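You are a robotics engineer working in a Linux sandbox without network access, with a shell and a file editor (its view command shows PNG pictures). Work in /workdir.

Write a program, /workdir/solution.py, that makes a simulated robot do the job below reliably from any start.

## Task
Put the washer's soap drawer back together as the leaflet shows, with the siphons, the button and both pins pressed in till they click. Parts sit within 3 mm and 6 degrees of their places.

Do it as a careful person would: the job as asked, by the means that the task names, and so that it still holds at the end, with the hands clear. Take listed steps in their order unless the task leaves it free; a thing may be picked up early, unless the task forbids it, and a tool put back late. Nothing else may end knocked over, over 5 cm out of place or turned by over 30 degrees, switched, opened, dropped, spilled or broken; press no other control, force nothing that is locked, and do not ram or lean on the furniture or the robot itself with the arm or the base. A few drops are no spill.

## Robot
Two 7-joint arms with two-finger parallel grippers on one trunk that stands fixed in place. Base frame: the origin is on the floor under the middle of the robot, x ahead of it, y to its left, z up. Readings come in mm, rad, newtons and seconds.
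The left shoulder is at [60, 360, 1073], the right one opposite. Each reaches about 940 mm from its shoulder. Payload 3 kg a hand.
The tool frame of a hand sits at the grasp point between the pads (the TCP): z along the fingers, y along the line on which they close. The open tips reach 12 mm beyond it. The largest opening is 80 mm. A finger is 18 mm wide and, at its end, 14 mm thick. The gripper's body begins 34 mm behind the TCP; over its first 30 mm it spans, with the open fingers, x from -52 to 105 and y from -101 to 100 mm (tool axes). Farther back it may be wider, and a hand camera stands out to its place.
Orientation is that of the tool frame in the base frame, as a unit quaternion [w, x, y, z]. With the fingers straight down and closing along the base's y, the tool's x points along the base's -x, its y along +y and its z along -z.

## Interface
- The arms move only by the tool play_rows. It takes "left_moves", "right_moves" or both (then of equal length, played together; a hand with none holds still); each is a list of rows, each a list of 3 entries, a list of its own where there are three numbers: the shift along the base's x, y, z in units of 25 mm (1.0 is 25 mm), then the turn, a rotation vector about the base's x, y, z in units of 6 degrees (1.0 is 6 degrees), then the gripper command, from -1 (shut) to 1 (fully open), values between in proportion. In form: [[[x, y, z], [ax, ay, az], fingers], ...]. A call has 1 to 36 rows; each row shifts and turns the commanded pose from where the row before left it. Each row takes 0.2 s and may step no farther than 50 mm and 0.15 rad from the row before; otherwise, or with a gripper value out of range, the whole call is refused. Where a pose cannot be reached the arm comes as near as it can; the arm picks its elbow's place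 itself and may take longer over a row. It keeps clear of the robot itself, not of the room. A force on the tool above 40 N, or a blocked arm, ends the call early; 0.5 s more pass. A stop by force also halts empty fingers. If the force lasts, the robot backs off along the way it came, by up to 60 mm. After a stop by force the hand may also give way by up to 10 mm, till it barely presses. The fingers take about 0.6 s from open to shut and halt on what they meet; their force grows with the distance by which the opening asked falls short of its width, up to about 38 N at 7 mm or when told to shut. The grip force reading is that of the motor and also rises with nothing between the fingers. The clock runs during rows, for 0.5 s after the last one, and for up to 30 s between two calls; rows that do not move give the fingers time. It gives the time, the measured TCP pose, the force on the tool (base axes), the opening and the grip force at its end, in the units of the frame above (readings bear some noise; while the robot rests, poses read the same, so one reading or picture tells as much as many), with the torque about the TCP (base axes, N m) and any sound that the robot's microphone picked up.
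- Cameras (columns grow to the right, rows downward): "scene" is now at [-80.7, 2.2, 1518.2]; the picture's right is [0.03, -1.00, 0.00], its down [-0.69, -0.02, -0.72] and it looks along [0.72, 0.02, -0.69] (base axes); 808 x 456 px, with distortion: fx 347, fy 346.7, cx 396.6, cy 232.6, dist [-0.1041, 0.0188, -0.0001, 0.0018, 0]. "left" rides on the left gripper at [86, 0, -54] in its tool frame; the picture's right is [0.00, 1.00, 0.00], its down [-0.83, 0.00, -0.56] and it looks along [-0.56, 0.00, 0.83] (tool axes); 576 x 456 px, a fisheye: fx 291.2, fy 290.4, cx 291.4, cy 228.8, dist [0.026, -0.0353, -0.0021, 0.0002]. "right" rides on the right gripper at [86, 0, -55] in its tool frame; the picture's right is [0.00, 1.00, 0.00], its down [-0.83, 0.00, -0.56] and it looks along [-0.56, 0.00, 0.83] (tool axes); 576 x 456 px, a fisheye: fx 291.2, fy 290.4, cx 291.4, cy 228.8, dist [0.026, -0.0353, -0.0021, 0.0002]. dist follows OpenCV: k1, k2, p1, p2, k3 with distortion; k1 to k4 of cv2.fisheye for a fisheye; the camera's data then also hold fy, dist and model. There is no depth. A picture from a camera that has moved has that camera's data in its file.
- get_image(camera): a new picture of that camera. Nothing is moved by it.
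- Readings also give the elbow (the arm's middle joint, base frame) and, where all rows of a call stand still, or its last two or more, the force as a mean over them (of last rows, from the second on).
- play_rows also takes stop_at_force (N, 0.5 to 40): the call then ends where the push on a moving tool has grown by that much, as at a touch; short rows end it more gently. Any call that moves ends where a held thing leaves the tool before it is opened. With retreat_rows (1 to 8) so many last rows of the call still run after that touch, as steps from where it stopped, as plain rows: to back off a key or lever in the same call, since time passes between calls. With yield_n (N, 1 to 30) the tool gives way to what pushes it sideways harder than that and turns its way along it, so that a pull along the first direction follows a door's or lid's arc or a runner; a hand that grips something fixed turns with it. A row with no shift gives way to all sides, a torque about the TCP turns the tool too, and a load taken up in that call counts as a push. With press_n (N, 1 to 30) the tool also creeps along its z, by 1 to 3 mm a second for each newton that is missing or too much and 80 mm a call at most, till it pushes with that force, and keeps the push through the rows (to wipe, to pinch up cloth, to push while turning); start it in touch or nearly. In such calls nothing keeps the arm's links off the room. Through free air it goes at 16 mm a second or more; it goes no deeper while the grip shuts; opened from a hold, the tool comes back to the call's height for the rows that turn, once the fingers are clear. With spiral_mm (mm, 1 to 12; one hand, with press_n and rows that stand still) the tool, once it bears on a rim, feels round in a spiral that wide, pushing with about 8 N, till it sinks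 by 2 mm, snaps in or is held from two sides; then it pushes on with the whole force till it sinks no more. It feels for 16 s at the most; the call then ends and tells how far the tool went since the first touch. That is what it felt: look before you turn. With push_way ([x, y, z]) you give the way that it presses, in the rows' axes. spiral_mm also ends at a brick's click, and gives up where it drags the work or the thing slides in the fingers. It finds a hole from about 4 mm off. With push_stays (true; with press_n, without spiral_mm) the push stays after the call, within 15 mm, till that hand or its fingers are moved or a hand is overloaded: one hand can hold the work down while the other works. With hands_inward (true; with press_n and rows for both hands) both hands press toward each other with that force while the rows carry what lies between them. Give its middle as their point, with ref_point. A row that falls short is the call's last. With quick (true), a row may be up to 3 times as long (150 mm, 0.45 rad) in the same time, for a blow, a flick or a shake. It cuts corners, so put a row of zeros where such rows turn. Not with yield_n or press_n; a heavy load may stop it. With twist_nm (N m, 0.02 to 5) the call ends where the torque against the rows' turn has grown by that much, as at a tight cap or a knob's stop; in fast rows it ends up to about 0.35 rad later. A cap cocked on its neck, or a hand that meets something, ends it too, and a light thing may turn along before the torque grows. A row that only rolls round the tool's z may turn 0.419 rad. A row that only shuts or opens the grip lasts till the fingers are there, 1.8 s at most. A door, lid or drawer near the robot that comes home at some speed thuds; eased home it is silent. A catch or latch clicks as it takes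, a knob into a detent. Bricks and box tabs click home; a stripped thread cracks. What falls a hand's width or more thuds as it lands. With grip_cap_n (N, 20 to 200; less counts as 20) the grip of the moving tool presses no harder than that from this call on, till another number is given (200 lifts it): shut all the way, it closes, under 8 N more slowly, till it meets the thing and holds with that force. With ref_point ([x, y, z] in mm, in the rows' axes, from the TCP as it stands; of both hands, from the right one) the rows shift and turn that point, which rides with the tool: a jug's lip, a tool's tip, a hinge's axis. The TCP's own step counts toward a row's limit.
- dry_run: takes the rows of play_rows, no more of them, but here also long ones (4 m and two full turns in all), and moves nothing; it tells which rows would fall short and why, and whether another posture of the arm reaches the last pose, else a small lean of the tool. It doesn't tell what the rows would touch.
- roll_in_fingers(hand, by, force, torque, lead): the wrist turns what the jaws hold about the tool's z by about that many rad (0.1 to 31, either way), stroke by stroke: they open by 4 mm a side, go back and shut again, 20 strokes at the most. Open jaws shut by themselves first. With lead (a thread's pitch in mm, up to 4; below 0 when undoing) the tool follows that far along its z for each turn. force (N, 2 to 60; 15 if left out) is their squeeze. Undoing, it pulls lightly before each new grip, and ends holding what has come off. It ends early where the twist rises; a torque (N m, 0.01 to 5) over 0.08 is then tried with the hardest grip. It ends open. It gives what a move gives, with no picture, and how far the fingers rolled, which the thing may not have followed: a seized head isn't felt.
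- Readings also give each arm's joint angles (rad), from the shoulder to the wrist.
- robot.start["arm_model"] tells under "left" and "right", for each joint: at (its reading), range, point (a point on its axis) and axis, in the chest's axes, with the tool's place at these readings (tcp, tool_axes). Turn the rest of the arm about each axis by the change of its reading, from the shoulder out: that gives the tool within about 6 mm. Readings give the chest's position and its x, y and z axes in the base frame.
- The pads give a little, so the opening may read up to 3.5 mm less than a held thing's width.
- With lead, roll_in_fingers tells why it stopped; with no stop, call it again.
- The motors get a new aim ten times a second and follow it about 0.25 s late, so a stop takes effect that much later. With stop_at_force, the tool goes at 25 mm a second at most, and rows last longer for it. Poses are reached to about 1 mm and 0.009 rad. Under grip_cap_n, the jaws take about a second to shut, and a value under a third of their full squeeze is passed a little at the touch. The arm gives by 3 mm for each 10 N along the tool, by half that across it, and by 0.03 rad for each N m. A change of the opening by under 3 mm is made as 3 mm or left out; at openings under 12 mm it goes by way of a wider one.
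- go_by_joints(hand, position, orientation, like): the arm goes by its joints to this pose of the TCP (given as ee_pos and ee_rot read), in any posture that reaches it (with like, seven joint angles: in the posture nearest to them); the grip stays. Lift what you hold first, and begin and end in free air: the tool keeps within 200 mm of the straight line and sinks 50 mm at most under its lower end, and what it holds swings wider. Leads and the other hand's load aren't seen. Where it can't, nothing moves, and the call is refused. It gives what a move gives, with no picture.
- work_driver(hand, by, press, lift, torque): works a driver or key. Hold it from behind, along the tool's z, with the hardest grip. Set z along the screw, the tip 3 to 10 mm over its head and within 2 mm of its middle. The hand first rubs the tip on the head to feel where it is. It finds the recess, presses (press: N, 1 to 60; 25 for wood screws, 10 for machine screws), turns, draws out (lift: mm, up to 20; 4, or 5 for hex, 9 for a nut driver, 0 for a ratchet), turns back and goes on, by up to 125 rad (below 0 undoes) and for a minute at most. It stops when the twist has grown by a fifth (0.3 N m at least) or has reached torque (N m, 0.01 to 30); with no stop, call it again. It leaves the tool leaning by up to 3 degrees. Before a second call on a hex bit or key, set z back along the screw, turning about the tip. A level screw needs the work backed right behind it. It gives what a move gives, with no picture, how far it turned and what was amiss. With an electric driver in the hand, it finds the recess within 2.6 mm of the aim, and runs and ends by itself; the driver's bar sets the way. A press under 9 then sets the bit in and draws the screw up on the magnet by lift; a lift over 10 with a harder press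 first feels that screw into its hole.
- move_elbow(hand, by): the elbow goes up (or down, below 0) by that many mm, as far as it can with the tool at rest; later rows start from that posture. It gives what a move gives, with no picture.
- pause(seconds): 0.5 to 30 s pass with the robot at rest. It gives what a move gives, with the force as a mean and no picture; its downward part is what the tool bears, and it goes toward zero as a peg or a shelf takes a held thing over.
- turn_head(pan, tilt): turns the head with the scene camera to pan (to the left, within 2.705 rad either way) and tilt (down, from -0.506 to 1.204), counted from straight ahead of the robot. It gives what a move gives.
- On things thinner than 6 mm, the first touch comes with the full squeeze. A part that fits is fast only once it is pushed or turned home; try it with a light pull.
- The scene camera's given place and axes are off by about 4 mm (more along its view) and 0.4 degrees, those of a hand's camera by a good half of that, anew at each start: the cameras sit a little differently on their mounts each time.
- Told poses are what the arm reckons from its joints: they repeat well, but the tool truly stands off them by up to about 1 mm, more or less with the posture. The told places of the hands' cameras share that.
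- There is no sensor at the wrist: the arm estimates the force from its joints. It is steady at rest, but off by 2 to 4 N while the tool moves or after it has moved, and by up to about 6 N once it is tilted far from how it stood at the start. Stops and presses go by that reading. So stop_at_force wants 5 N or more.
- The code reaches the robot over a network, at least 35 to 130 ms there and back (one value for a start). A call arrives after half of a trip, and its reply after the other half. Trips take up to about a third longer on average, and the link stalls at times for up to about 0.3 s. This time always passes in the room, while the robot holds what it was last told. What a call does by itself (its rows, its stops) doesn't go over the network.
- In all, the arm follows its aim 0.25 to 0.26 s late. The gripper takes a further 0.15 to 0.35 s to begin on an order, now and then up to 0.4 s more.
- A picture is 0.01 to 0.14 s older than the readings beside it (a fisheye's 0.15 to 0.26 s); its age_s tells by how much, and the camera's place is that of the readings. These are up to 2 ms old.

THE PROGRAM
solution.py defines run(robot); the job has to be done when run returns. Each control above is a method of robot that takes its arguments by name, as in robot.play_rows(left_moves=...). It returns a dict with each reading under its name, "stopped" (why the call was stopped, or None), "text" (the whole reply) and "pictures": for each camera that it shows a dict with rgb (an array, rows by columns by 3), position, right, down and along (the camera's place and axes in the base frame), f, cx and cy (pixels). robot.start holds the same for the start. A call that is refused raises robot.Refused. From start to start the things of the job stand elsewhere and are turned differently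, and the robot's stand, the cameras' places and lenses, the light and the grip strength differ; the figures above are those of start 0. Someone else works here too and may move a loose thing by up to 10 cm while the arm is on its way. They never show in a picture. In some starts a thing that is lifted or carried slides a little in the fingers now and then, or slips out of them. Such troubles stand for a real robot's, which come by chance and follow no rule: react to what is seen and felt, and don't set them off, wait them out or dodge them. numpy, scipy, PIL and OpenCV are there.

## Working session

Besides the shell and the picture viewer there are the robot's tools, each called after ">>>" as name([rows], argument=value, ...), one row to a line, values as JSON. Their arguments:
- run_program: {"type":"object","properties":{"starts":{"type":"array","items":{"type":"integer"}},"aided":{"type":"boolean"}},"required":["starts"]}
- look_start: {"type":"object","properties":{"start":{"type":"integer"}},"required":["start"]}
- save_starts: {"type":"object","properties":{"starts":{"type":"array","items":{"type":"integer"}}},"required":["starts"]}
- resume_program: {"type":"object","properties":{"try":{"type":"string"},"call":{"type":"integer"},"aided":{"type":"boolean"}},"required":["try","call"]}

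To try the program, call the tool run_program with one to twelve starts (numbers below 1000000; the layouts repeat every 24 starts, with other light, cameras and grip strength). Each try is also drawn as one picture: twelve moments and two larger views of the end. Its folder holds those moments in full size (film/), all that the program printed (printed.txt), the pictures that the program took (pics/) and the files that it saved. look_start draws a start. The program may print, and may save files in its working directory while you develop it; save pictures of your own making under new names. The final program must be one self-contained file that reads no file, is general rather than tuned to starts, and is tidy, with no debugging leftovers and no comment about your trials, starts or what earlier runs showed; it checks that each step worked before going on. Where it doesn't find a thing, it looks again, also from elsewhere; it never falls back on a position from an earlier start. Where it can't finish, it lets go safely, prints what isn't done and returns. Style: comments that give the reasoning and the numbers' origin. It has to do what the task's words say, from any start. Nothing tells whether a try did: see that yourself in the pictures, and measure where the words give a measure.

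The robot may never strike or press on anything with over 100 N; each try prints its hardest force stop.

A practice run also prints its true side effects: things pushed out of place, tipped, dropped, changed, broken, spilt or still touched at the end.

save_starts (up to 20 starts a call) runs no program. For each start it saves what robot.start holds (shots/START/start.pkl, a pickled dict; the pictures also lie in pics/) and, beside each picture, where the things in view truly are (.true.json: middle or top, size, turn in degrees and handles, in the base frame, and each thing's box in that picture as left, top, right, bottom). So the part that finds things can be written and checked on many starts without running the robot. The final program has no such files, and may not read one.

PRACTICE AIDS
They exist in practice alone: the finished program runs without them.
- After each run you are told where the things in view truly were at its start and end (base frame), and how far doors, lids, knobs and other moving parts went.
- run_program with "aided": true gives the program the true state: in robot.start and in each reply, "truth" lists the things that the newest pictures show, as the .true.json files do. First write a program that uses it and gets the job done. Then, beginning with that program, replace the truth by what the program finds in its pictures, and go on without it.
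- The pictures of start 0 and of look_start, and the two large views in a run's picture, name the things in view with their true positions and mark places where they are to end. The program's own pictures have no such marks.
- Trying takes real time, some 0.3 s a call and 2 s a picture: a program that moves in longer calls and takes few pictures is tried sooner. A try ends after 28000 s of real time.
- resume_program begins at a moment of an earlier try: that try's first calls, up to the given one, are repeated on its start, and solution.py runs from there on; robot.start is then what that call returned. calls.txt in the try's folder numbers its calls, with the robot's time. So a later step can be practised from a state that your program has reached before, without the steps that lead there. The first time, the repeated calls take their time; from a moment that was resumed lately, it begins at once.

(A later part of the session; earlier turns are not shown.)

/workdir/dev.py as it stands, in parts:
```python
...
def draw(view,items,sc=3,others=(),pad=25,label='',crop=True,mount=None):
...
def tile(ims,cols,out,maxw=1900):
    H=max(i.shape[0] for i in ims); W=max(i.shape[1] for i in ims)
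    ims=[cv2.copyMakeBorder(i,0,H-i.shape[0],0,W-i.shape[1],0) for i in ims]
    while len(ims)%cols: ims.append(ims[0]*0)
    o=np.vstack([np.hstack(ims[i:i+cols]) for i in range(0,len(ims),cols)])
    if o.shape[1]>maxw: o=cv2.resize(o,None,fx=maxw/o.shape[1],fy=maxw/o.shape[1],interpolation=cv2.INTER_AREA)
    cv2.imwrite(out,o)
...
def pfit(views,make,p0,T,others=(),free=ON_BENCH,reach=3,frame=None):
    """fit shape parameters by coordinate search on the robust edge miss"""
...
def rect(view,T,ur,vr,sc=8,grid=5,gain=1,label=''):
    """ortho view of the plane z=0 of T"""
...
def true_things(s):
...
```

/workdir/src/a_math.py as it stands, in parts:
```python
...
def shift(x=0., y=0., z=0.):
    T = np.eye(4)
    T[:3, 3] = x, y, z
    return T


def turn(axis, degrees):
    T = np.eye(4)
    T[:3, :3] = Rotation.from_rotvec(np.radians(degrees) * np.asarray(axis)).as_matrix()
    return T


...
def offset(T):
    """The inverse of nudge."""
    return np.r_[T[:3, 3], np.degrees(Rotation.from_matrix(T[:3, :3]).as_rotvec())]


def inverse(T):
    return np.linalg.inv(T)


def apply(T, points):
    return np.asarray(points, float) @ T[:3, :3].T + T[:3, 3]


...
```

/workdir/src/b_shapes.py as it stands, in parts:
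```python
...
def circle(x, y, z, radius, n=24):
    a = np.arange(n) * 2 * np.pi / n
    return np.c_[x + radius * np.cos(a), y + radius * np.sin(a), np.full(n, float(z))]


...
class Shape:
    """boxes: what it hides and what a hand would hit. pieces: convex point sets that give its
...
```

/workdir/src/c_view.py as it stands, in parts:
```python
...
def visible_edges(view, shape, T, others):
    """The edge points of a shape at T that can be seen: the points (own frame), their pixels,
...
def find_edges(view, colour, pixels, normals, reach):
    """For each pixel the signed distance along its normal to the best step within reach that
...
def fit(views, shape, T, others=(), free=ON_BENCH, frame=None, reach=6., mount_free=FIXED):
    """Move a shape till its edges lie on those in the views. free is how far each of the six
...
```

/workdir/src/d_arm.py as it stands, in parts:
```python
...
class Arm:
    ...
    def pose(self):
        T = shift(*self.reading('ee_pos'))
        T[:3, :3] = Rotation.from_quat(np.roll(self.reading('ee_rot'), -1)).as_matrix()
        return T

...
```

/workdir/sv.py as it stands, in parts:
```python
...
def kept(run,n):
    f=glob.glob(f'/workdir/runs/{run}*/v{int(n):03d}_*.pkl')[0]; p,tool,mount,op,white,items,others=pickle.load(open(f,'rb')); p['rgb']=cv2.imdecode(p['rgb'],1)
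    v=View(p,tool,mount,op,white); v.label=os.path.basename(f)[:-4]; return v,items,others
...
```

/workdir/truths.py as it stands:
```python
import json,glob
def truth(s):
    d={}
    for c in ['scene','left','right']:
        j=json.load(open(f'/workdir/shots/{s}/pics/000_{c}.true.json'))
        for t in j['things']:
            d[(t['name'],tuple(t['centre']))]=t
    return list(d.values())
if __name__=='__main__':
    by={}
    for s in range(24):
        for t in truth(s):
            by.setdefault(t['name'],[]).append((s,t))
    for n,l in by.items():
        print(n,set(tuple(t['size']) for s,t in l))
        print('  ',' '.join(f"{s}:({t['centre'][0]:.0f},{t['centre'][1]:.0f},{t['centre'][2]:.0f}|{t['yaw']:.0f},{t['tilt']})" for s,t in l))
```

```bash
cd /workdir && cat dev.py sv.py; ls runs; cat runs/013_start8/log.txt | cut -c1-260
```

```text
import pickle,glob,json,os,sys,time
for f in sorted(glob.glob('/workdir/src/*.py')): exec(compile(open(f).read(),f,'exec'))
np.set_printoptions(precision=2,suppress=True,linewidth=170)
def qpose(p,q):
    T=shift(*p); T[:3,:3]=Rotation.from_quat([*q[1:],q[0]]).as_matrix(); return T
class FakeRobot: pass
def arms_of(s):
    st=pickle.load(open(f'/workdir/shots/{s%24}/start.pkl','rb')); r=FakeRobot(); r.start=st; A={}
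    for h in ('left','right'):
        A[h]=Arm(r,dict(st),h); A[h].share=A[h].calibrate(st['pictures'][h])
        A[h].survey=[ldview(f'/workdir/sv/{s%24}/{h}{i}.pkl',A[h]) for i in range(4)]; A[h].balance(A[h].survey)
    return A
def ldview(f,arm):
    p,r=pickle.load(open(f,'rb')); arm.readings.update(r); v=arm.view(p); v.r=r; return v
def draw(view,items,sc=3,others=(),pad=25,label='',crop=True,mount=None):
    im=cv2.resize(np.ascontiguousarray(view.picture['rgb'][:,:,::-1]),None,fx=sc,fy=sc,interpolation=cv2.INTER_CUBIC); allp=[]
    for shape,T in items:
        pts,px,n,s=visible_edges(view,shape,T,others)
        if len(px)<1: continue
        m,c=find_edges(view,shape.colour,px,n,2.); allp.append(px)
        for u,mm,cc in zip(px,m,c):
            cv2.circle(im,tuple(np.round((u+.5)*sc-.5).astype(int)),1,(0,255,0) if cc>.2 and abs(mm)<1.2 else (0,0,255),-1)
    if allp and crop:
        a=np.vstack(allp); lo=np.maximum((a.min(0)-pad)*sc,0).astype(int); hi=((a.max(0)+pad)*sc).astype(int); im=im[lo[1]:hi[1],lo[0]:hi[0]]
    im=im[::-1,::-1].copy(); cv2.putText(im,label,(4,14),0,.5,(0,255,255),1); return im
def tile(ims,cols,out,maxw=1900):
    H=max(i.shape[0] for i in ims); W=max(i.shape[1] for i in ims)
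    ims=[cv2.copyMakeBorder(i,0,H-i.shape[0],0,W-i.shape[1],0) for i in ims]
    while len(ims)%cols: ims.append(ims[0]*0)
    o=np.vstack([np.hstack(ims[i:i+cols]) for i in range(0,len(ims),cols)])
    if o.shape[1]>maxw: o=cv2.resize(o,None,fx=maxw/o.shape[1],fy=maxw/o.shape[1],interpolation=cv2.INTER_AREA)
    cv2.imwrite(out,o)
def at(x,y,yaw,z=740): return shift(x,y,z)@turn(Z,yaw)
def pfit(views,make,p0,T,others=(),free=ON_BENCH,reach=3,frame=None):
    """fit shape parameters by coordinate search on the robust edge miss"""
    p=np.array(p0,float)
    def cost(p,T):
        sh=make(*p); c=0;n=0
        for v in views:
            pts,px,nm,s=visible_edges(v,sh,T,others)
            if len(px)<3: continue
            m,cl=find_edges(v,sh.colour,px,nm,2.5); m=m-.15
            c+=np.sum(np.where(cl>.1,np.log1p((m/.4)**2),3.)); n+=len(m)
        return c/max(n,1)
    for step in (1.,.5,.5,.25,.25,.1):
        T=fit(views,make(*p),T,others,free=free,reach=reach,frame=frame).pose; reach=1.5
        best=cost(p,T)
        for k in range(len(p)):
            for sg in (1,-1):
                while True:
                    q=p.copy(); q[k]+=sg*step; c=cost(q,T)
                    if c<best-1e-3: best,p=c,q
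                    else: break
    f=fit(views,make(*p),T,others,free=free,reach=1.5,frame=frame)
    return p,f,best
def rect(view,T,ur,vr,sc=8,grid=5,gain=1,label=''):
    """ortho view of the plane z=0 of T"""
    u=np.arange(ur[0]*sc,ur[1]*sc)/sc; v=np.arange(vr[1]*sc,vr[0]*sc,-1)/sc
    P=np.zeros((len(v),len(u),3)); P[...,0]=u[None]; P[...,1]=v[:,None]
    m=view.project(apply(T,P)).astype(np.float32)
    im=cv2.remap(view.picture['rgb'][:,:,::-1].copy(),m[...,0],m[...,1],cv2.INTER_CUBIC)
    if gain=='auto': lo,hi=np.percentile(im,[.5,99.5]); im=(im-lo)*255./(hi-lo); gain=1
    im=np.clip(im*float(gain),0,255).astype(np.uint8); ov=im.copy()
    if grid:
        for a in range(int(np.ceil(ur[0]/grid))*grid,int(ur[1]),grid):
            x=int(round((a-ur[0])*sc)); cv2.line(ov,(x,0),(x,len(v)),(0,200,255) if a%10 else (0,0,255),1)
            if a%10==0:
                for o in (im,ov): cv2.putText(o,str(a),(x+1,10),0,.4,(255,80,0),1)
        for a in range(int(np.ceil(vr[0]/grid))*grid,int(vr[1]),grid):
            y=int(round((vr[1]-a)*sc)); cv2.line(ov,(0,y),(len(u),y),(0,200,255) if a%10 else (0,0,255),1)
            if a%10==0:
                for o in (im,ov): cv2.putText(o,str(a),(1,y-1),0,.4,(255,80,0),1)
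    im=cv2.addWeighted(im,.75,ov,.25,0); cv2.putText(im,label,(30,30),0,.6,(0,200,0),2)
    return im
from truths import truth as truth0
NAMES={'soap drawer body':'body','drawer front':'front','cup cover':'cover','prewash divider':'divider','gel gate':'gate','release button':'button','locking pin':'pin 1'}
def true_things(s):
    L=list(truth0(s))
    for f in sorted(glob.glob(f'/workdir/sv/{s}/*.pkl')): L+=pickle.load(open(f,'rb'))[1]['truth'] or []
    T={}
    for t in L:
        n=NAMES.get(t['name'],t['name'])
        if n=='pin 1' and n in T and np.linalg.norm(np.subtract(T[n]['centre'],t['centre']))>3: n='pin 2'
        T.setdefault(n,t)
    return T
COL={'white':(230,230,230),'wood':(80,150,200),'yellow':(0,220,230),'pink':(200,150,250),'teal':(180,180,0),'red':(0,0,255),'black':(40,40,40),'green':(0,170,0),'blue':(255,80,0),'grey':(150,150,150)}
def plot(K,label='',sc=.5,tools=(),ghost=()):
    im=np.full((int(800*sc),int(1300*sc),3),(70,85,105),np.uint8); P=lambda p: np.round(np.c_[(650-p[:,1])*sc,(1150-p[:,0])*sc]).astype(np.int32)
    for sd in (1,-1): cv2.circle(im,tuple(int(v) for v in P(np.array([[60,360.*sd]]))[0]),int(795*sc),(110,125,145),1)
    for n,(b,T) in K.items():
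        for box in b: cv2.fillConvexPoly(im,cv2.convexHull(P(apply(T,corners(box)))),COL[SHAPES[n].colour])
        if n=='body': cv2.polylines(im,[P(apply(T,window(-64,68,13,65,0)))],1,(0,0,0))
    for b,T in ghost:
        for box in b: cv2.polylines(im,[cv2.convexHull(P(apply(T,corners(box))))],1,(0,255,0))
    for T in tools:
        for box in hand_boxes(30)[6:10]: cv2.polylines(im,[cv2.convexHull(P(apply(T,corners(box))))],1,(255,255,0))
    cv2.putText(im,label,(4,16),0,.6,(0,255,255),2); return im
from dev import *
# sv.py run scale cols n1 n2 ... : draw kept views
def kept(run,n):
    f=glob.glob(f'/workdir/runs/{run}*/v{int(n):03d}_*.pkl')[0]; p,tool,mount,op,white,items,others=pickle.load(open(f,'rb')); p['rgb']=cv2.imdecode(p['rgb'],1)
    v=View(p,tool,mount,op,white); v.label=os.path.basename(f)[:-4]; return v,items,others
if __name__=='__main__':
    ims=[]
    for n in sys.argv[4:]:
        run,n=n.split(':') if ':' in n else (sys.argv[1],n)
        v,items,others=kept(run,n.rstrip('rc')); ims.append(draw(v,[] if n[-1]=='r' else [(SHAPES[a],b) for a,b,c in items],float(sys.argv[2]),others,label=v.label,crop=n[-1]=='c'))
    tile(ims,int(sys.argv[3]),'tmp/a.png')
002_start1
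004_start15
005_start15
006_start15
007_start15
008_start15
009_start15
010_start0
010_start1
010_start10
010_start11
010_start2
010_start3
010_start4
010_start5
010_start6
010_start7
010_start8
010_start9
011_start12
011_start13
011_start14
011_start15
011_start16
011_start17
011_start18
011_start19
011_start20
011_start21
011_start22
011_start23
012_start11
013_start20
013_start35
013_start8
[20] == checkpoint body
[20] == checkpoint divider
[22] locate divider v001 0.98/90 [ 1.9 -1.  -0.8 -0.  -1.4  0.1]
[25] grasp divider 42.9 44.0
[28] load divider v002 0.98/156 [-0.3  0.  -0.2  0.   1.9 -0.3] 42.9
[28] locate body v003 0.97/249 [-0.1 -0.5 -1.7  0.   0.   0. ]
[28] miss [-0.7  0.4 22.  -0.  -1.9  0.3]
[30] load divider v004 0.99/156 [-0.  -0.   0.  -0.1 -0.  -0.1] 42.9
[30] locate body v005 0.98/281 [-0.1  0.1 -2.1  0.   0.   0. ]
[30] miss [ 0.  -0.3 -0.1  0.1 -0.2  0. ]
[32] down [-2.   0.1 55.3 -0.   0.1  0.1] F [-0.1 -0.5 -1. ] 42.9
[33] down [-1.1  0.5 44.1 -0.1  0.3  0.1] F [-0.2 -0.5  0.6] 42.9
[34] down [ 0.2 -0.4  3.6 -0.  -0.2 -0. ] F [-0.1 -1.7  1.1] 42.9
[35]    >> stopped in row 4 (left hand): the force on the tool changed by as much as was asked; the commanded pose now lies on the row's line, as far along as the tool got
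[35] down [-0.6  0.7  2.  -0.  -0.2 -0. ] F [-0.7 -0.6  1.1] 42.9
[38] SEATED divider v006 0.88/123 [ 0.6  2.8 -0.5  1.6 -0.   0.8]
[38] == checkpoint gate
[40] locate gate v007 1.00/91 [ 0.9 -0.8 -1.1 -0.  -0.3  0.3]
[43] grasp gate 31.1 32.0
[46] load gate v008 0.97/148 [-0.6 -0.   0.7 -0.   1.  -0. ] 31.1
[46] locate body v009 0.97/281 [ 0.4 -0.2 -2.3  0.   0.  -0.1]
[46] miss [ 0.9 -0.6 21.9 -0.5 -1.2  0.1]
[48] load gate v010 0.97/148 [-0.2 -0.   0.1 -0.1  0.1 -0.1] 31.1
[48] locate body v011 0.98/301 [-0.1 -0.2 -2.   0.   0.  -0. ]
[48] miss [-0.2  0.3 -0.1  0.4 -0.2 -0.1]
[50] down [-0.5 -0.4 55.2  0.1  0.2  0.1] F [-0.4 -2.1  0.5] 31.1
[51] down [-1.5 -0.3 45.   0.1  0.2 -0.3] F [-0.1 -0.9  0.3] 31.1
[52] down [ 0.5 -0.4  2.6  0.1 -0.4  0.1] F [ 0.  -1.1 -0.4] 31.1
[53] down [ 0.1 -0.1  1.6  0.1  0.2  0.1] F [ 0.1 -0.3  3.5] 31.1
[56] SEATED gate v012 0.98/102 [-0.6 -0.3 -0.3  0.1 -0.   0.4]
[56] == checkpoint strainer
[58] locate strainer v013 0.98/89 [ 0.9 -0.8 -0.8 -0.  -0.4 -0.3]
[61] grasp strainer 25.2 26.0
[64] load strainer v014 0.81/150 [-1.6 -0.   4.7  0.2  1.4 -0.1] 24.8
[64] locate body v015 0.97/269 [ 0.9 -0.  -2.3  0.   0.  -0. ]
[64] miss [ 2.9  0.  17.8  0.1 -1.3  0.4]
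[66] load strainer v016 0.64/148 [ 0.1 -0.   0.7 -0.1 -0.6  0.2] 24.8
[66] locate body v017 0.98/282 [ 0.2  0.1 -2.1  0.   0.   0.2]
[66] miss [ 0.4 -0.6 -0.5  0.1  0.4 -0.6]
[68] down [-1.3  0.2 54.8 -0.1  0.   0.1] F [ 1.  -0.6  0.8] 24.8
[69] down [-0.5  0.4 45.5 -0.1  0.   0. ] F [-0.7 -1.3 -0.1] 24.8
[70] down [ 0.7  0.3  2.3  0.2  0.  -0.4] F [ 0.2 -1.1  0.8] 24.8
[71] down [-0.2 -0.   1.6 -0.   0.1  0. ] F [-0.8  0.2  5.4] 24.8
[74] SEATED strainer v018 0.18/94 [-0.1  0.2 -0.   0.1 -0.5 -0.5]
[74] == checkpoint bleach cup
[76] locate bleach cup v019 0.71/184 [-0.3  3.1 -1.9  0.   0.  -0.4]
[79] grasp bleach cup 8.9 10
[82] load bleach cup v020 0.64/183 [-0.1  0.1 -1.2 -0.2  1.2  0.3] 8.9
[82] locate body v021 0.96/382 [ 1.6  0.7 -2.2  0.   0.   0.2]
[82] miss [-0.3 -1.1 23.5  0.2 -1.1 -0.8]
[84] load bleach cup v022 0.47/183 [-0.  -0.1  0.1  0.7 -0.1  0.5] 8.9
[84] locate body v023 0.86/369 [-0.2 -0.2 -1.7  0.   0.   0.1]
[84] miss [-0.   0.4 -0.5 -0.8  0.2 -0.3]
[86] down [-1.7  1.3 54.8  0.   0.2  0.3] F [ 0.1 -1.8  0.2] 8.9
[87] down [-1.2  0.6 45.2  0.2  0.  -0.4] F [-0.1 -1.2  0.4] 8.9
[88] down [ 0.1 -0.2  3.1  0.1  0.1  0.3] F [ 0.1 -0.7  1.2] 8.9
[89] down [-0.1  0.6  1.5  0.  -0.1 -0.3] F [-0.4 -0.6  5. ] 8.9
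[92] SEATED bleach cup v024 0.60/25 [ 0.2 -0.3 -0.9 -0.2 -0.1 -0.7]
[92] == checkpoint softener cup
[94] locate softener cup v025 0.57/185 [ 0.1  1.8 -1.3  0.   0.  -0.4]
[97] grasp softener cup 8.9 10
[100] load softener cup v026 0.52/183 [-0.3 -0.  -0.6 -0.5  0.  -0.3] 8.9
[100] locate body v027 0.97/368 [ 0.4 -2.2 -2.   0.   0.  -0.1]
[100] miss [ 2.3 -0.  22.4  0.3 -0.3  0.1]
[102] load softener cup v028 0.37/183 [-0.2 -0.   0.1 -0.   0.4 -0.2] 8.9
[102] locate body v029 0.89/342 [-0.6 -0.3 -2.   0.   0.   0. ]
[102] miss [-0.5 -0.3  0.4  0.3  0.3  0.2]
[104] down [ 0.2 -1.2 55.1  0.2  0.3  0.3] F [ 0.4 -1.   0.7] 8.9
[105]    >> stopped in row 7 (left hand): the force on the tool changed by as much as was asked; the commanded pose now lies on the row's line, as far along as the tool got
[105] down [-0.4 -0.1 51.4 -0.5  0.4  0.2] F [ 0.1 -0.9  0.1] 8.9
[108] SEATED softener cup v030 0.08/25 [-0.3 -0.   0.1 -0.  -0.2 -0.1]
[108] == checkpoint bleach siphon
[110] locate bleach siphon v031 0.91/110 [ 0.8  1.   1.2  0.6 -0.  -0. ]
[113] grasp bleach siphon 16.6 18.0
[116] load bleach siphon v032 0.81/73 [ 0.7  0.1  1.3 -0.   6.9  0.2] 16.6
[119] grasp bleach siphon 21.1 23.0
[124] load bleach siphon v033 0.80/92 [-0.1 -0.  -1.9  0.1 -0.5 -0. ] 21.1
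[124] locate body v034 0.76/335 [ 0.5 -0.3 -2.   0.   0.  -0.3]
[124] miss [-1.4  1.1 24.7 -0.3  0.3  0.1]
[126] load bleach siphon v035 0.50/92 [-0.1 -0.   0.3 -0.  -1.2 -0. ] 21.1
[126] locate body v036 0.70/341 [ 0.  -0.2 -1.8  0.   0.  -0.1]
[126] miss [ 0.1  0.4 -0.1  0.1  1.2  0.2]
[128] down [ 1.1  0.6 35.2  0.2  0.4  0.3] F [-0.6 -1.2  0. ] 21.1
[129] down [ 0.8  0.2 26.8 -0.1  0.  -0.1] F [0.8 0.  1.8] 21.1
[130]    >> stopped in row 3 (right hand): the force on the tool changed by as much as was asked; the commanded pose now lies on the row's line, as far along as the tool got
[130] down [ 0.4 -0.2 26.5 -0.1  0.  -0.1] F [-0.1 -0.7  1.2] 21.1
[131] press [ 0.7 -0.5 26.3 -0.1 -0.1 -0.1] F [-1.4 -0.9  5.8] 21.1
[132] press [ 0.7 -0.8 25.8  0.1 -0.3 -0.1] F [-0.6  0.1  7.7] 21.1
[133] press [ 0.4 -0.9 25.   0.1 -0.5 -0.1] F [-2.4 -1.4 13.1] 21.1
[134] press [ 0.5 -1.2 24.2 -0.1 -0.4 -0.1] F [-4.7 -4.8 18.3] 21.1
[135] press [ 0.8 -1.7 22.5 -0.1 -0.4 -0.1] F [-4.5 -5.7 20.9] 21.1
[136] press [ 1.4 -1.8 20.5  0.1 -0.6 -0.1] F [-3.8 -7.2 21.8] 21.5
[139] SEATED bleach siphon v037 0.00/38 [ 0. -0. -0.  0.  0.  0.]
[139] == checkpoint softener siphon
[141] locate softener siphon v038 0.99/106 [ 1.1  0.1  1.   0.  -0.  -0. ]
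[144] grasp softener siphon 16.6 18.0
[147] load softener siphon v039 0.80/80 [ 0.2  0.1  0.1  0.  -0.1 -0. ] 16.6
[150] grasp softener siphon 21.1 23.0
[155] load softener siphon v040 0.61/95 [-0.1 -0.   1.6 -0.2 -3.6  0. ] 21.1
[155] locate body v041 0.71/409 [-0.2 -6.5 -2.1  0.   0.   3. ]
[155] miss [ 7.9  2.1 20.9  0.3  3.5 -3.2]
[157] load softener siphon v042 0.51/95 [-0.1 -0.   0.4  0.3 -0.7  0. ] 21.1
[157] locate body v043 0.72/452 [-0.4 -0.4 -2.2  0.   0.  -0.1]
[157] miss [ 5.2  0.8 11.1  0.2  1.4 -0.1]
[158]    >> stops so far: 1, the hardest at 42 N | stopped in row 3 (left hand): the force on the tool passed its limit at 42 N (the readings are from after the stop); the commanded pose is now the measured one
[159] load softener siphon v044 0.52/93 [-0.1 -0.1 -1.6  0.7 -2.1 -0. ] 21.1
[159] locate body v045 0.74/475 [ 0.5 -1.1 -2.9  0.   0.   0.3]
[159] miss [ 5.2 -1.3 12.7 -0.3  2.6 -0.5]
[160]    >> stops so far: 1, the hardest at 42 N
[161] load softener siphon v046 0.46/91 [-0.   0.1  0.1  0.1 -1.2  0. ] 21.1
[161] locate body v047 0.76/494 [ 0.   0.4 -2.1  0.   0.   0.1]
[161] miss [ 4.1 -0.7 10.9  0.3  2.7 -0.1]
[162]    >> stops so far: 2, the hardest at 44 N | stopped in row 3 (left hand): the force on the tool passed its limit at 44 N (the readings are from after the stop); the commanded pose is now the measured one
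[163]    >> stops so far: 2, the hardest at 44 N | stopped in row 3 (left hand): the force on the tool changed by as much as was asked; the commanded pose now lies on the row's line, as far along as the tool got
[163] down [ 4.4  2.8 65.5 -0.5 -0.8  0.3] F [ 0.5 -1.1  3. ] 21.5
[164]    >> stops so far: 2, the hardest at 44 N
[164] press [ 4.3  3.4 65.4 -0.  -0.6  0.3] F [-2.2  0.4  9.5] 21.5
[165]    >> stops so far: 2, the hardest at 44 N
[165] press [ 4.   3.2 65.5 -0.3 -0.5  0.2] F [-1.6  1.6 16.1] 21.5
[166]    >> stops so far: 2, the hardest at 44 N
[166] press [ 3.2  2.9 65.5 -0.3 -0.4  0.2] F [-2.5  2.7 21.9] 21.5
[167]    >> stops so far: 2, the hardest at 44 N
[167] press [ 2.2  3.3 65.4 -0.3 -0.5  0.3] F [-3.   1.3 27.1] 21.5
[168]    >> stops so far: 2, the hardest at 44 N
[168] press [ 0.3  3.4 65.3 -0.3 -0.8  0.3] F [-3.8 -0.2 32.8] 21.5
[169]    >> stops so far: 2, the hardest at 44 N
[169] press [-3.1  3.4 64.4 -0.7 -1.1  0.4] F [-0.5 -6.7 33.1] 21.5
[170]    >> stops so far: 2, the hardest at 44 N
[171]    >> stops so far: 2, the hardest at 44 N
[172] SEATED softener siphon v048 0.00/33 [-0. -0.  0.  0.  0. -0.]
[172] == checkpoint cover
[173]    >> stops so far: 2, the hardest at 44 N
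[174] locate cover v049 0.83/552 [ 0.1 -0.7 -0.7  0.   0.  -0.1]
[175]    >> stops so far: 2, the hardest at 44 N
[176]    >> stops so far: 2, the hardest at 44 N
[177]    >> stops so far: 2, the hardest at 44 N
[177] grasp cover 11.1 12
[178]    >> stops so far: 2, the hardest at 44 N
[179]    >> stops so far: 2, the hardest at 44 N
[180] load cover v050 0.88/612 [-0.6 -0.1  0.4  0.1  0.1  0. ] 11.1
[180] locate body v051 0.02/449 [0.6 0.1 0.4 0.  0.  0.3]
[180] Traceback (most recent call last):
  File "solution.py", line 1277, in run
    checkpoint(job,n); job.install(n)
                       ~~~~~~~~~~~^^^
  File "solution.py", line 1232, in install
    return self.seat(way.taker or way.arm)
           ~~~~~~~~~^^^^^^^^^^^^^^^^^^^^^^
  File "solution.py", line 1201, in seat
    body = self.locate(arm, view, 'body')
  File "solution.py", line 1103, in locate
    raise Trouble(f'the {name} is not where it was')
<run_path>.Trouble: the body is not where it was
```

View /workdir/start0/pics/000_scene.png

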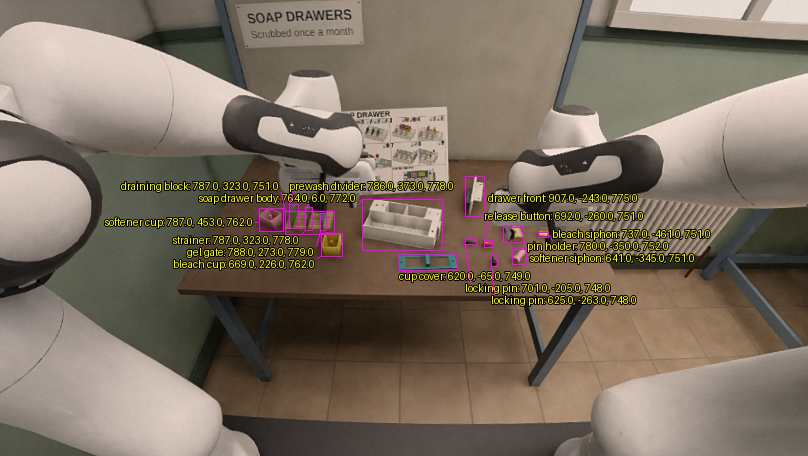

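```bash
cd /workdir && python sv.py 013_start8 2 2 19c 22c 25c 28c && python - <<'E'
import cv2; print(cv2.imread('/workdir/tmp/a.png').shape)
E
```

```text
(902, 1128, 3)
```

View /workdir/tmp/a.png

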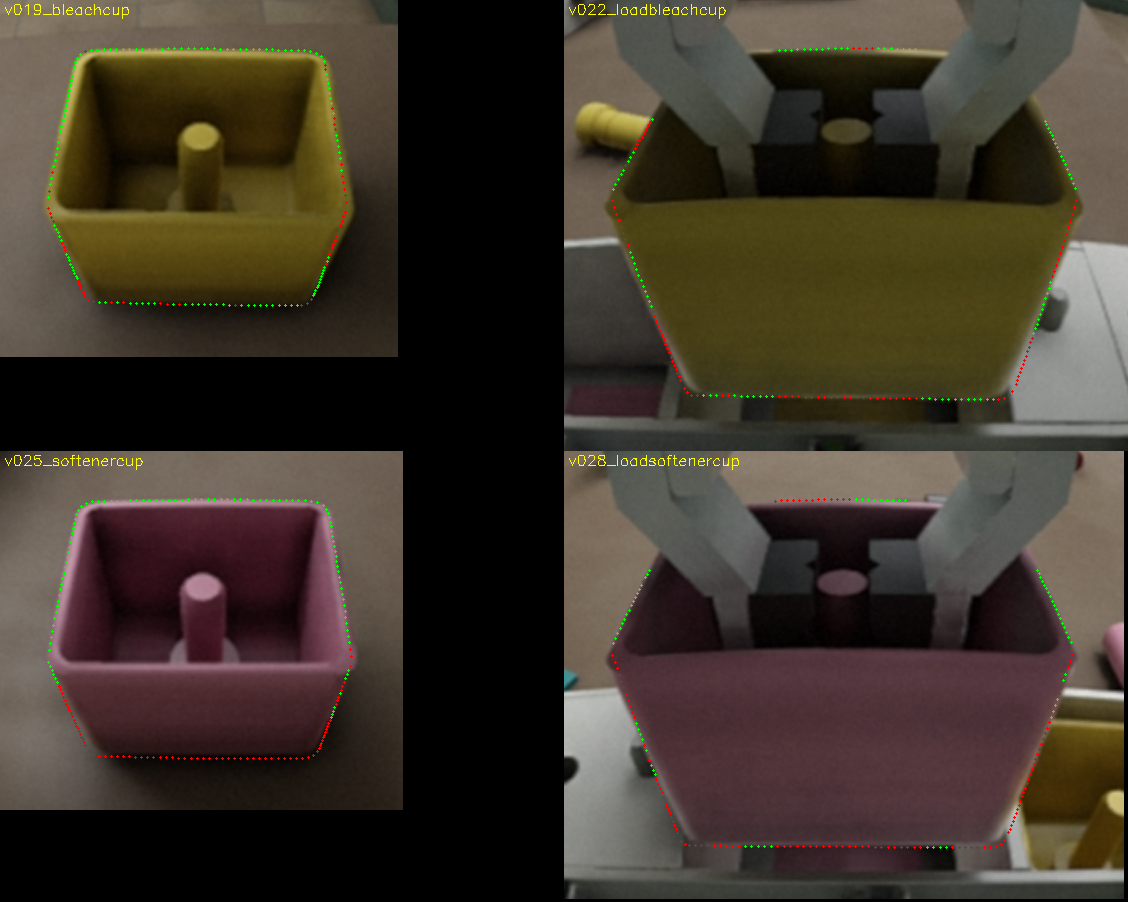

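```bash
cd /workdir && cat > t19.py <<'E'
from sv import *
def make(col):
    def f(a,b,r,h,da,ch):
        ring=lambda a,b,z:[np.r_[np.sign(c[:2])*(a-r,b-r)+c[:2],z] for c in circle(1e-6,1e-6,0,max(r,.1),16)]
        pts=np.array(ring(a,b,h-.3)+ring(a-da,b-da,max(ch,.01))+ring(a-da-ch,b-da-ch,0))
        return Shape('cup',col,[(-31,31,-25,25,0,44)],[pts],repeat=180)
    return f
for n,col in ((19,'yellow'),(20,'yellow'),(22,'yellow'),(25,'pink'),(26,'pink'),(28,'pink')):
    v,items,others=kept('013_start8',n); T=items[0][1]
    held=n not in(19,25)
    p,f,c=pfit([v],make(col),[31,25,2,44,0,1],T,others,free=(1,.2,3,1,2,3) if held else (5,5,.3,0,0,5),frame=v.tool if held else None)
    print(n,p,f.share,c,offset(inverse(T)@f.pose))
E
python t19.py
```

```text
19 [31.   24.    3.5  44.    0.    0.15] 0.7978142076502732 0.9824984908680403 [ 0.16 -0.73  0.97  0.    0.   -0.33]
20 [31.   24.4   3.85 44.    0.    0.65] 0.7213114754098361 1.3611051167614074 [-1.63 -0.55 -0.13  0.32  3.26  2.11]
22 [30.9  25.    2.25 44.    0.25  1.  ] 0.5217391304347826 1.765889204311464 [-0.26 -0.51  0.08  0.12  0.29  0.04]
25 [30.9  24.    2.35 43.75 -0.75  0.5 ] 0.6263736263736264 1.3350543276337172 [-0.03  1.11  0.    0.    0.    0.04]
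26 [31.   24.55  4.1  44.    0.    1.  ] 0.5580110497237569 1.5898743098145234 [-0.58 -0.92 -0.37 -1.41  1.37  0.31]
28 [30.9  23.65  3.95 44.   -0.25  1.65] 0.5027624309392266 1.7481748007394757 [-0.48 -1.15  0.05 -0.25  0.92  0.64]
```

```bash
cd /workdir && cat > t20.py <<'E'
from sv import *
print([ (n,t['size']) for n,t in true_things(8).items()])
ims=[]
for n in (19,25,22):
    v,items,others=kept('013_start8',n); T=items[0][1]
    e=apply(inverse(T),v.eye); 
    if e[1]>0: T=T@turn(Z,180)
    ims.append(rect(v,T@shift(z=44),(-38,38),(-32,32),sc=8,gain='auto',label='top'))
    ims.append(rect(v,T@shift(y=-25)@turn(X,90),(-38,38),(-8,56),sc=8,gain='auto',label='face'))
tile(ims[0::2]+ims[1::2],3,'tmp/a.png')
E
python t20.py
```

```text
[('body', [237.0, 136.0, 64.0]), ('strainer', [3.0, 74.0, 64.0]), ('gate', [3.0, 74.0, 66.0]), ('divider', [3.0, 74.0, 65.0]), ('softener cup', [62.0, 50.0, 44.0]), ('bleach cup', [62.0, 50.0, 44.0]), ('cover', [172.0, 54.0, 18.0]), ('front', [50.0, 152.0, 70.0]), ('softener siphon', [23.0, 23.0, 54.0]), ('bleach siphon', [23.0, 23.0, 54.0]), ('button', [22.0, 22.0, 29.0]), ('pin 1', [16.0, 16.0, 33.0]), ('pin 2', [16.0, 16.0, 33.0]), ('draining block', [150.0, 90.0, 22.0]), ('pin holder', [44.0, 136.0, 24.0]), ('leaflet', [420.0, 193.0, 265.0])]
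```

View /workdir/tmp/a.png

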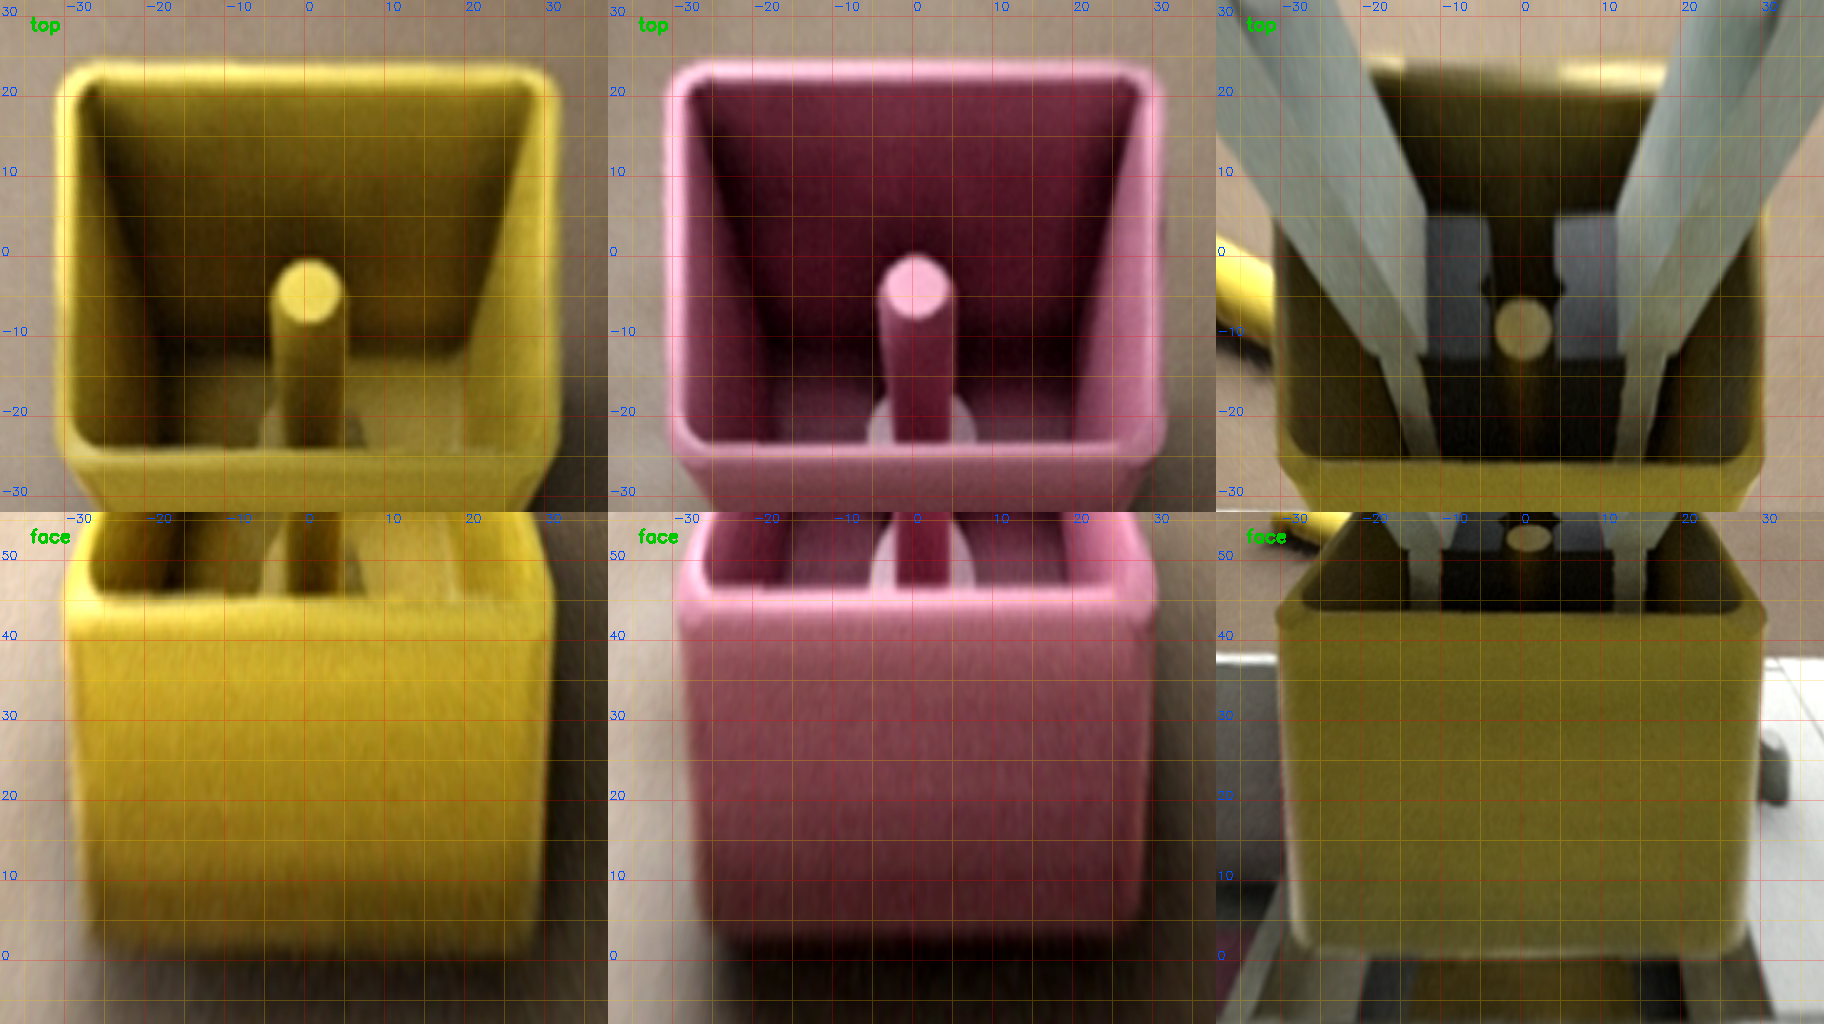

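```bash
cd /workdir && cat > t19.py <<'E'
from sv import *
def make(col,a,b,r,zb,a1,b1,a0,b0,r0,ch):
    ring=lambda a,b,r,z:[np.r_[np.sign(c[:2])*(a-r,b-r)+c[:2],z] for c in circle(1e-6,1e-6,0,max(r,.1),16)]
    rim=np.array(ring(a-.6,b-.6,r,44)+ring(a,b,r,43.4)+ring(a,b,r,zb))
    pts=np.array(ring(a1,b1,r0,43)+ring(a0,b0,r0,max(ch,.01))+ring(a0-ch,b0-ch,r0,0))
    return Shape('cup',col,[(-31,31,-25,25,0,44)],[rim,pts],repeat=180)
D=[]
for n,col in ((19,'yellow'),(20,'yellow'),(22,'yellow'),(25,'pink'),(26,'pink'),(28,'pink')):
    v,items,others=kept('013_start8',n); held=n not in(19,25)
    D.append([v,col,items[0][1],others,dict(free=(.7,.2,3,1,2,3) if held else (5,5,.5,0,0,5),frame=v.tool if held else None)])
def cost(p,refit=True):
    c=n=0
    for d in D:
        v,col,T,others,kw=d; sh=make(col,*p)
        T=fit([v],sh,T,others,reach=1.1,**kw).pose
        pts,px,nm,s=visible_edges(v,sh,T,others); m,cl=find_edges(v,col,px,nm,3.)
        c+=np.sum(np.where(cl>.1,np.log1p(((m-.15)/.5)**2),3.)); n+=len(m)
    return c/n
p=np.array([31,25,2,42,30.5,24.5,30.3,24.3,4,.5])
for step in (1,.5,.25):
    for d in D: d[2]=fit([d[0]],make(d[1],*p),d[2],d[3],reach=3,**d[4]).pose
    best=cost(p)
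    for k in range(2,len(p)):
        for sg in (1,-1):
            while True:
                q=p.copy(); q[k]+=sg*step; c=cost(q)
                if c<best-2e-3: best,p=c,q
                else: break
    print(p,best)
ims=[]
for v,col,T,others,kw in D:
    f=fit([v],make(col,*p),T,others,reach=3,**kw); print(f.share,offset(inverse(v.tool)@f.pose)[:3], f.pose[2,3]); ims.append(draw(v,[(make(col,*p),f.pose)],2,others))
tile(ims,3,'tmp/a.png')
E
time python t19.py
```

```text
[31.  25.   0.  42.  31.5 25.5 29.3 23.3  5.   0.5] 1.089013970701403
[31.  25.   1.  42.  31.5 25.5 29.3 23.3  5.   0.5] 1.037761860438406
[31.   25.    1.   42.   31.5  25.5  29.3  23.3   5.    0.75] 1.0287564241310578
0.8566308243727598 [-2.31 -0.52 88.92] 739.1707967129361
0.8690476190476191 [ 2.33 -0.19 36.74] 823.2539820705738
0.6932270916334662 [ 2.14 -0.11 36.75] 799.9110593623565
0.7163636363636363 [-2.81  0.13 90.28] 737.9226394437533
0.728 [ 1.31  0.03 37.64] 822.1708576731719
0.6910569105691057 [ 0.83  0.04 37.57] 800.2300850225066
real	0m8.835s
user	0m8.593s
sys	0m0.132s
```

```bash
cd /workdir && sed -i 's/D.append(\[v,col,items\[0\]\[1\],others,dict(free=(.7,.2,3,1,2,3) if held/T=items[0][1]\n    if held: T=v.tool@shift(z=36.7)@turn(X,180)@turn(Z,90)\n    D.append([v,col,T,others,dict(free=(0,0,3,0,0,3) if held/' t19.py && sed -i 's/for k in range(2,len(p))/for k in range(0,len(p))/; s/p=np.array(\[31,25,2,42,30.5,24.5,30.3,24.3,4,.5\])/p=np.array([31,25,1.5,42,31,25,29.5,23.5,4.5,.5])/; s/for step in (1,.5,.25)/for step in (.5,.5,.25,.25)/' t19.py && python t19.py
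```

```text
[31.  24.5  1.5 42.  31.5 26.  30.5 24.   5.   0. ] 1.3580826853352588
[31.  24.5  1.  42.5 31.5 25.5 30.5 24.   4.5  0. ] 1.324754476416841
[31.25 24.75  1.25 42.5  31.75 25.5  29.75 24.    4.25  0.  ] 1.2529740507758216
[31.25 24.75  1.5  42.5  31.75 25.5  29.75 24.    4.25  0.  ] 1.2259071161714972
0.8794326241134752 [-3.41 -0.44 89.65] 738.4410063539032
0.8467741935483871 [-0.   -0.   37.54] 822.4633928226795
0.6680161943319838 [-0.    0.   37.13] 799.5781771317442
0.7321428571428571 [-3.75  0.16 91.  ] 737.210616640401
0.6947791164658634 [ 0.   -0.   37.77] 822.0344397802295
0.606425702811245 [ 0.   -0.   37.74] 800.0652799627721
```

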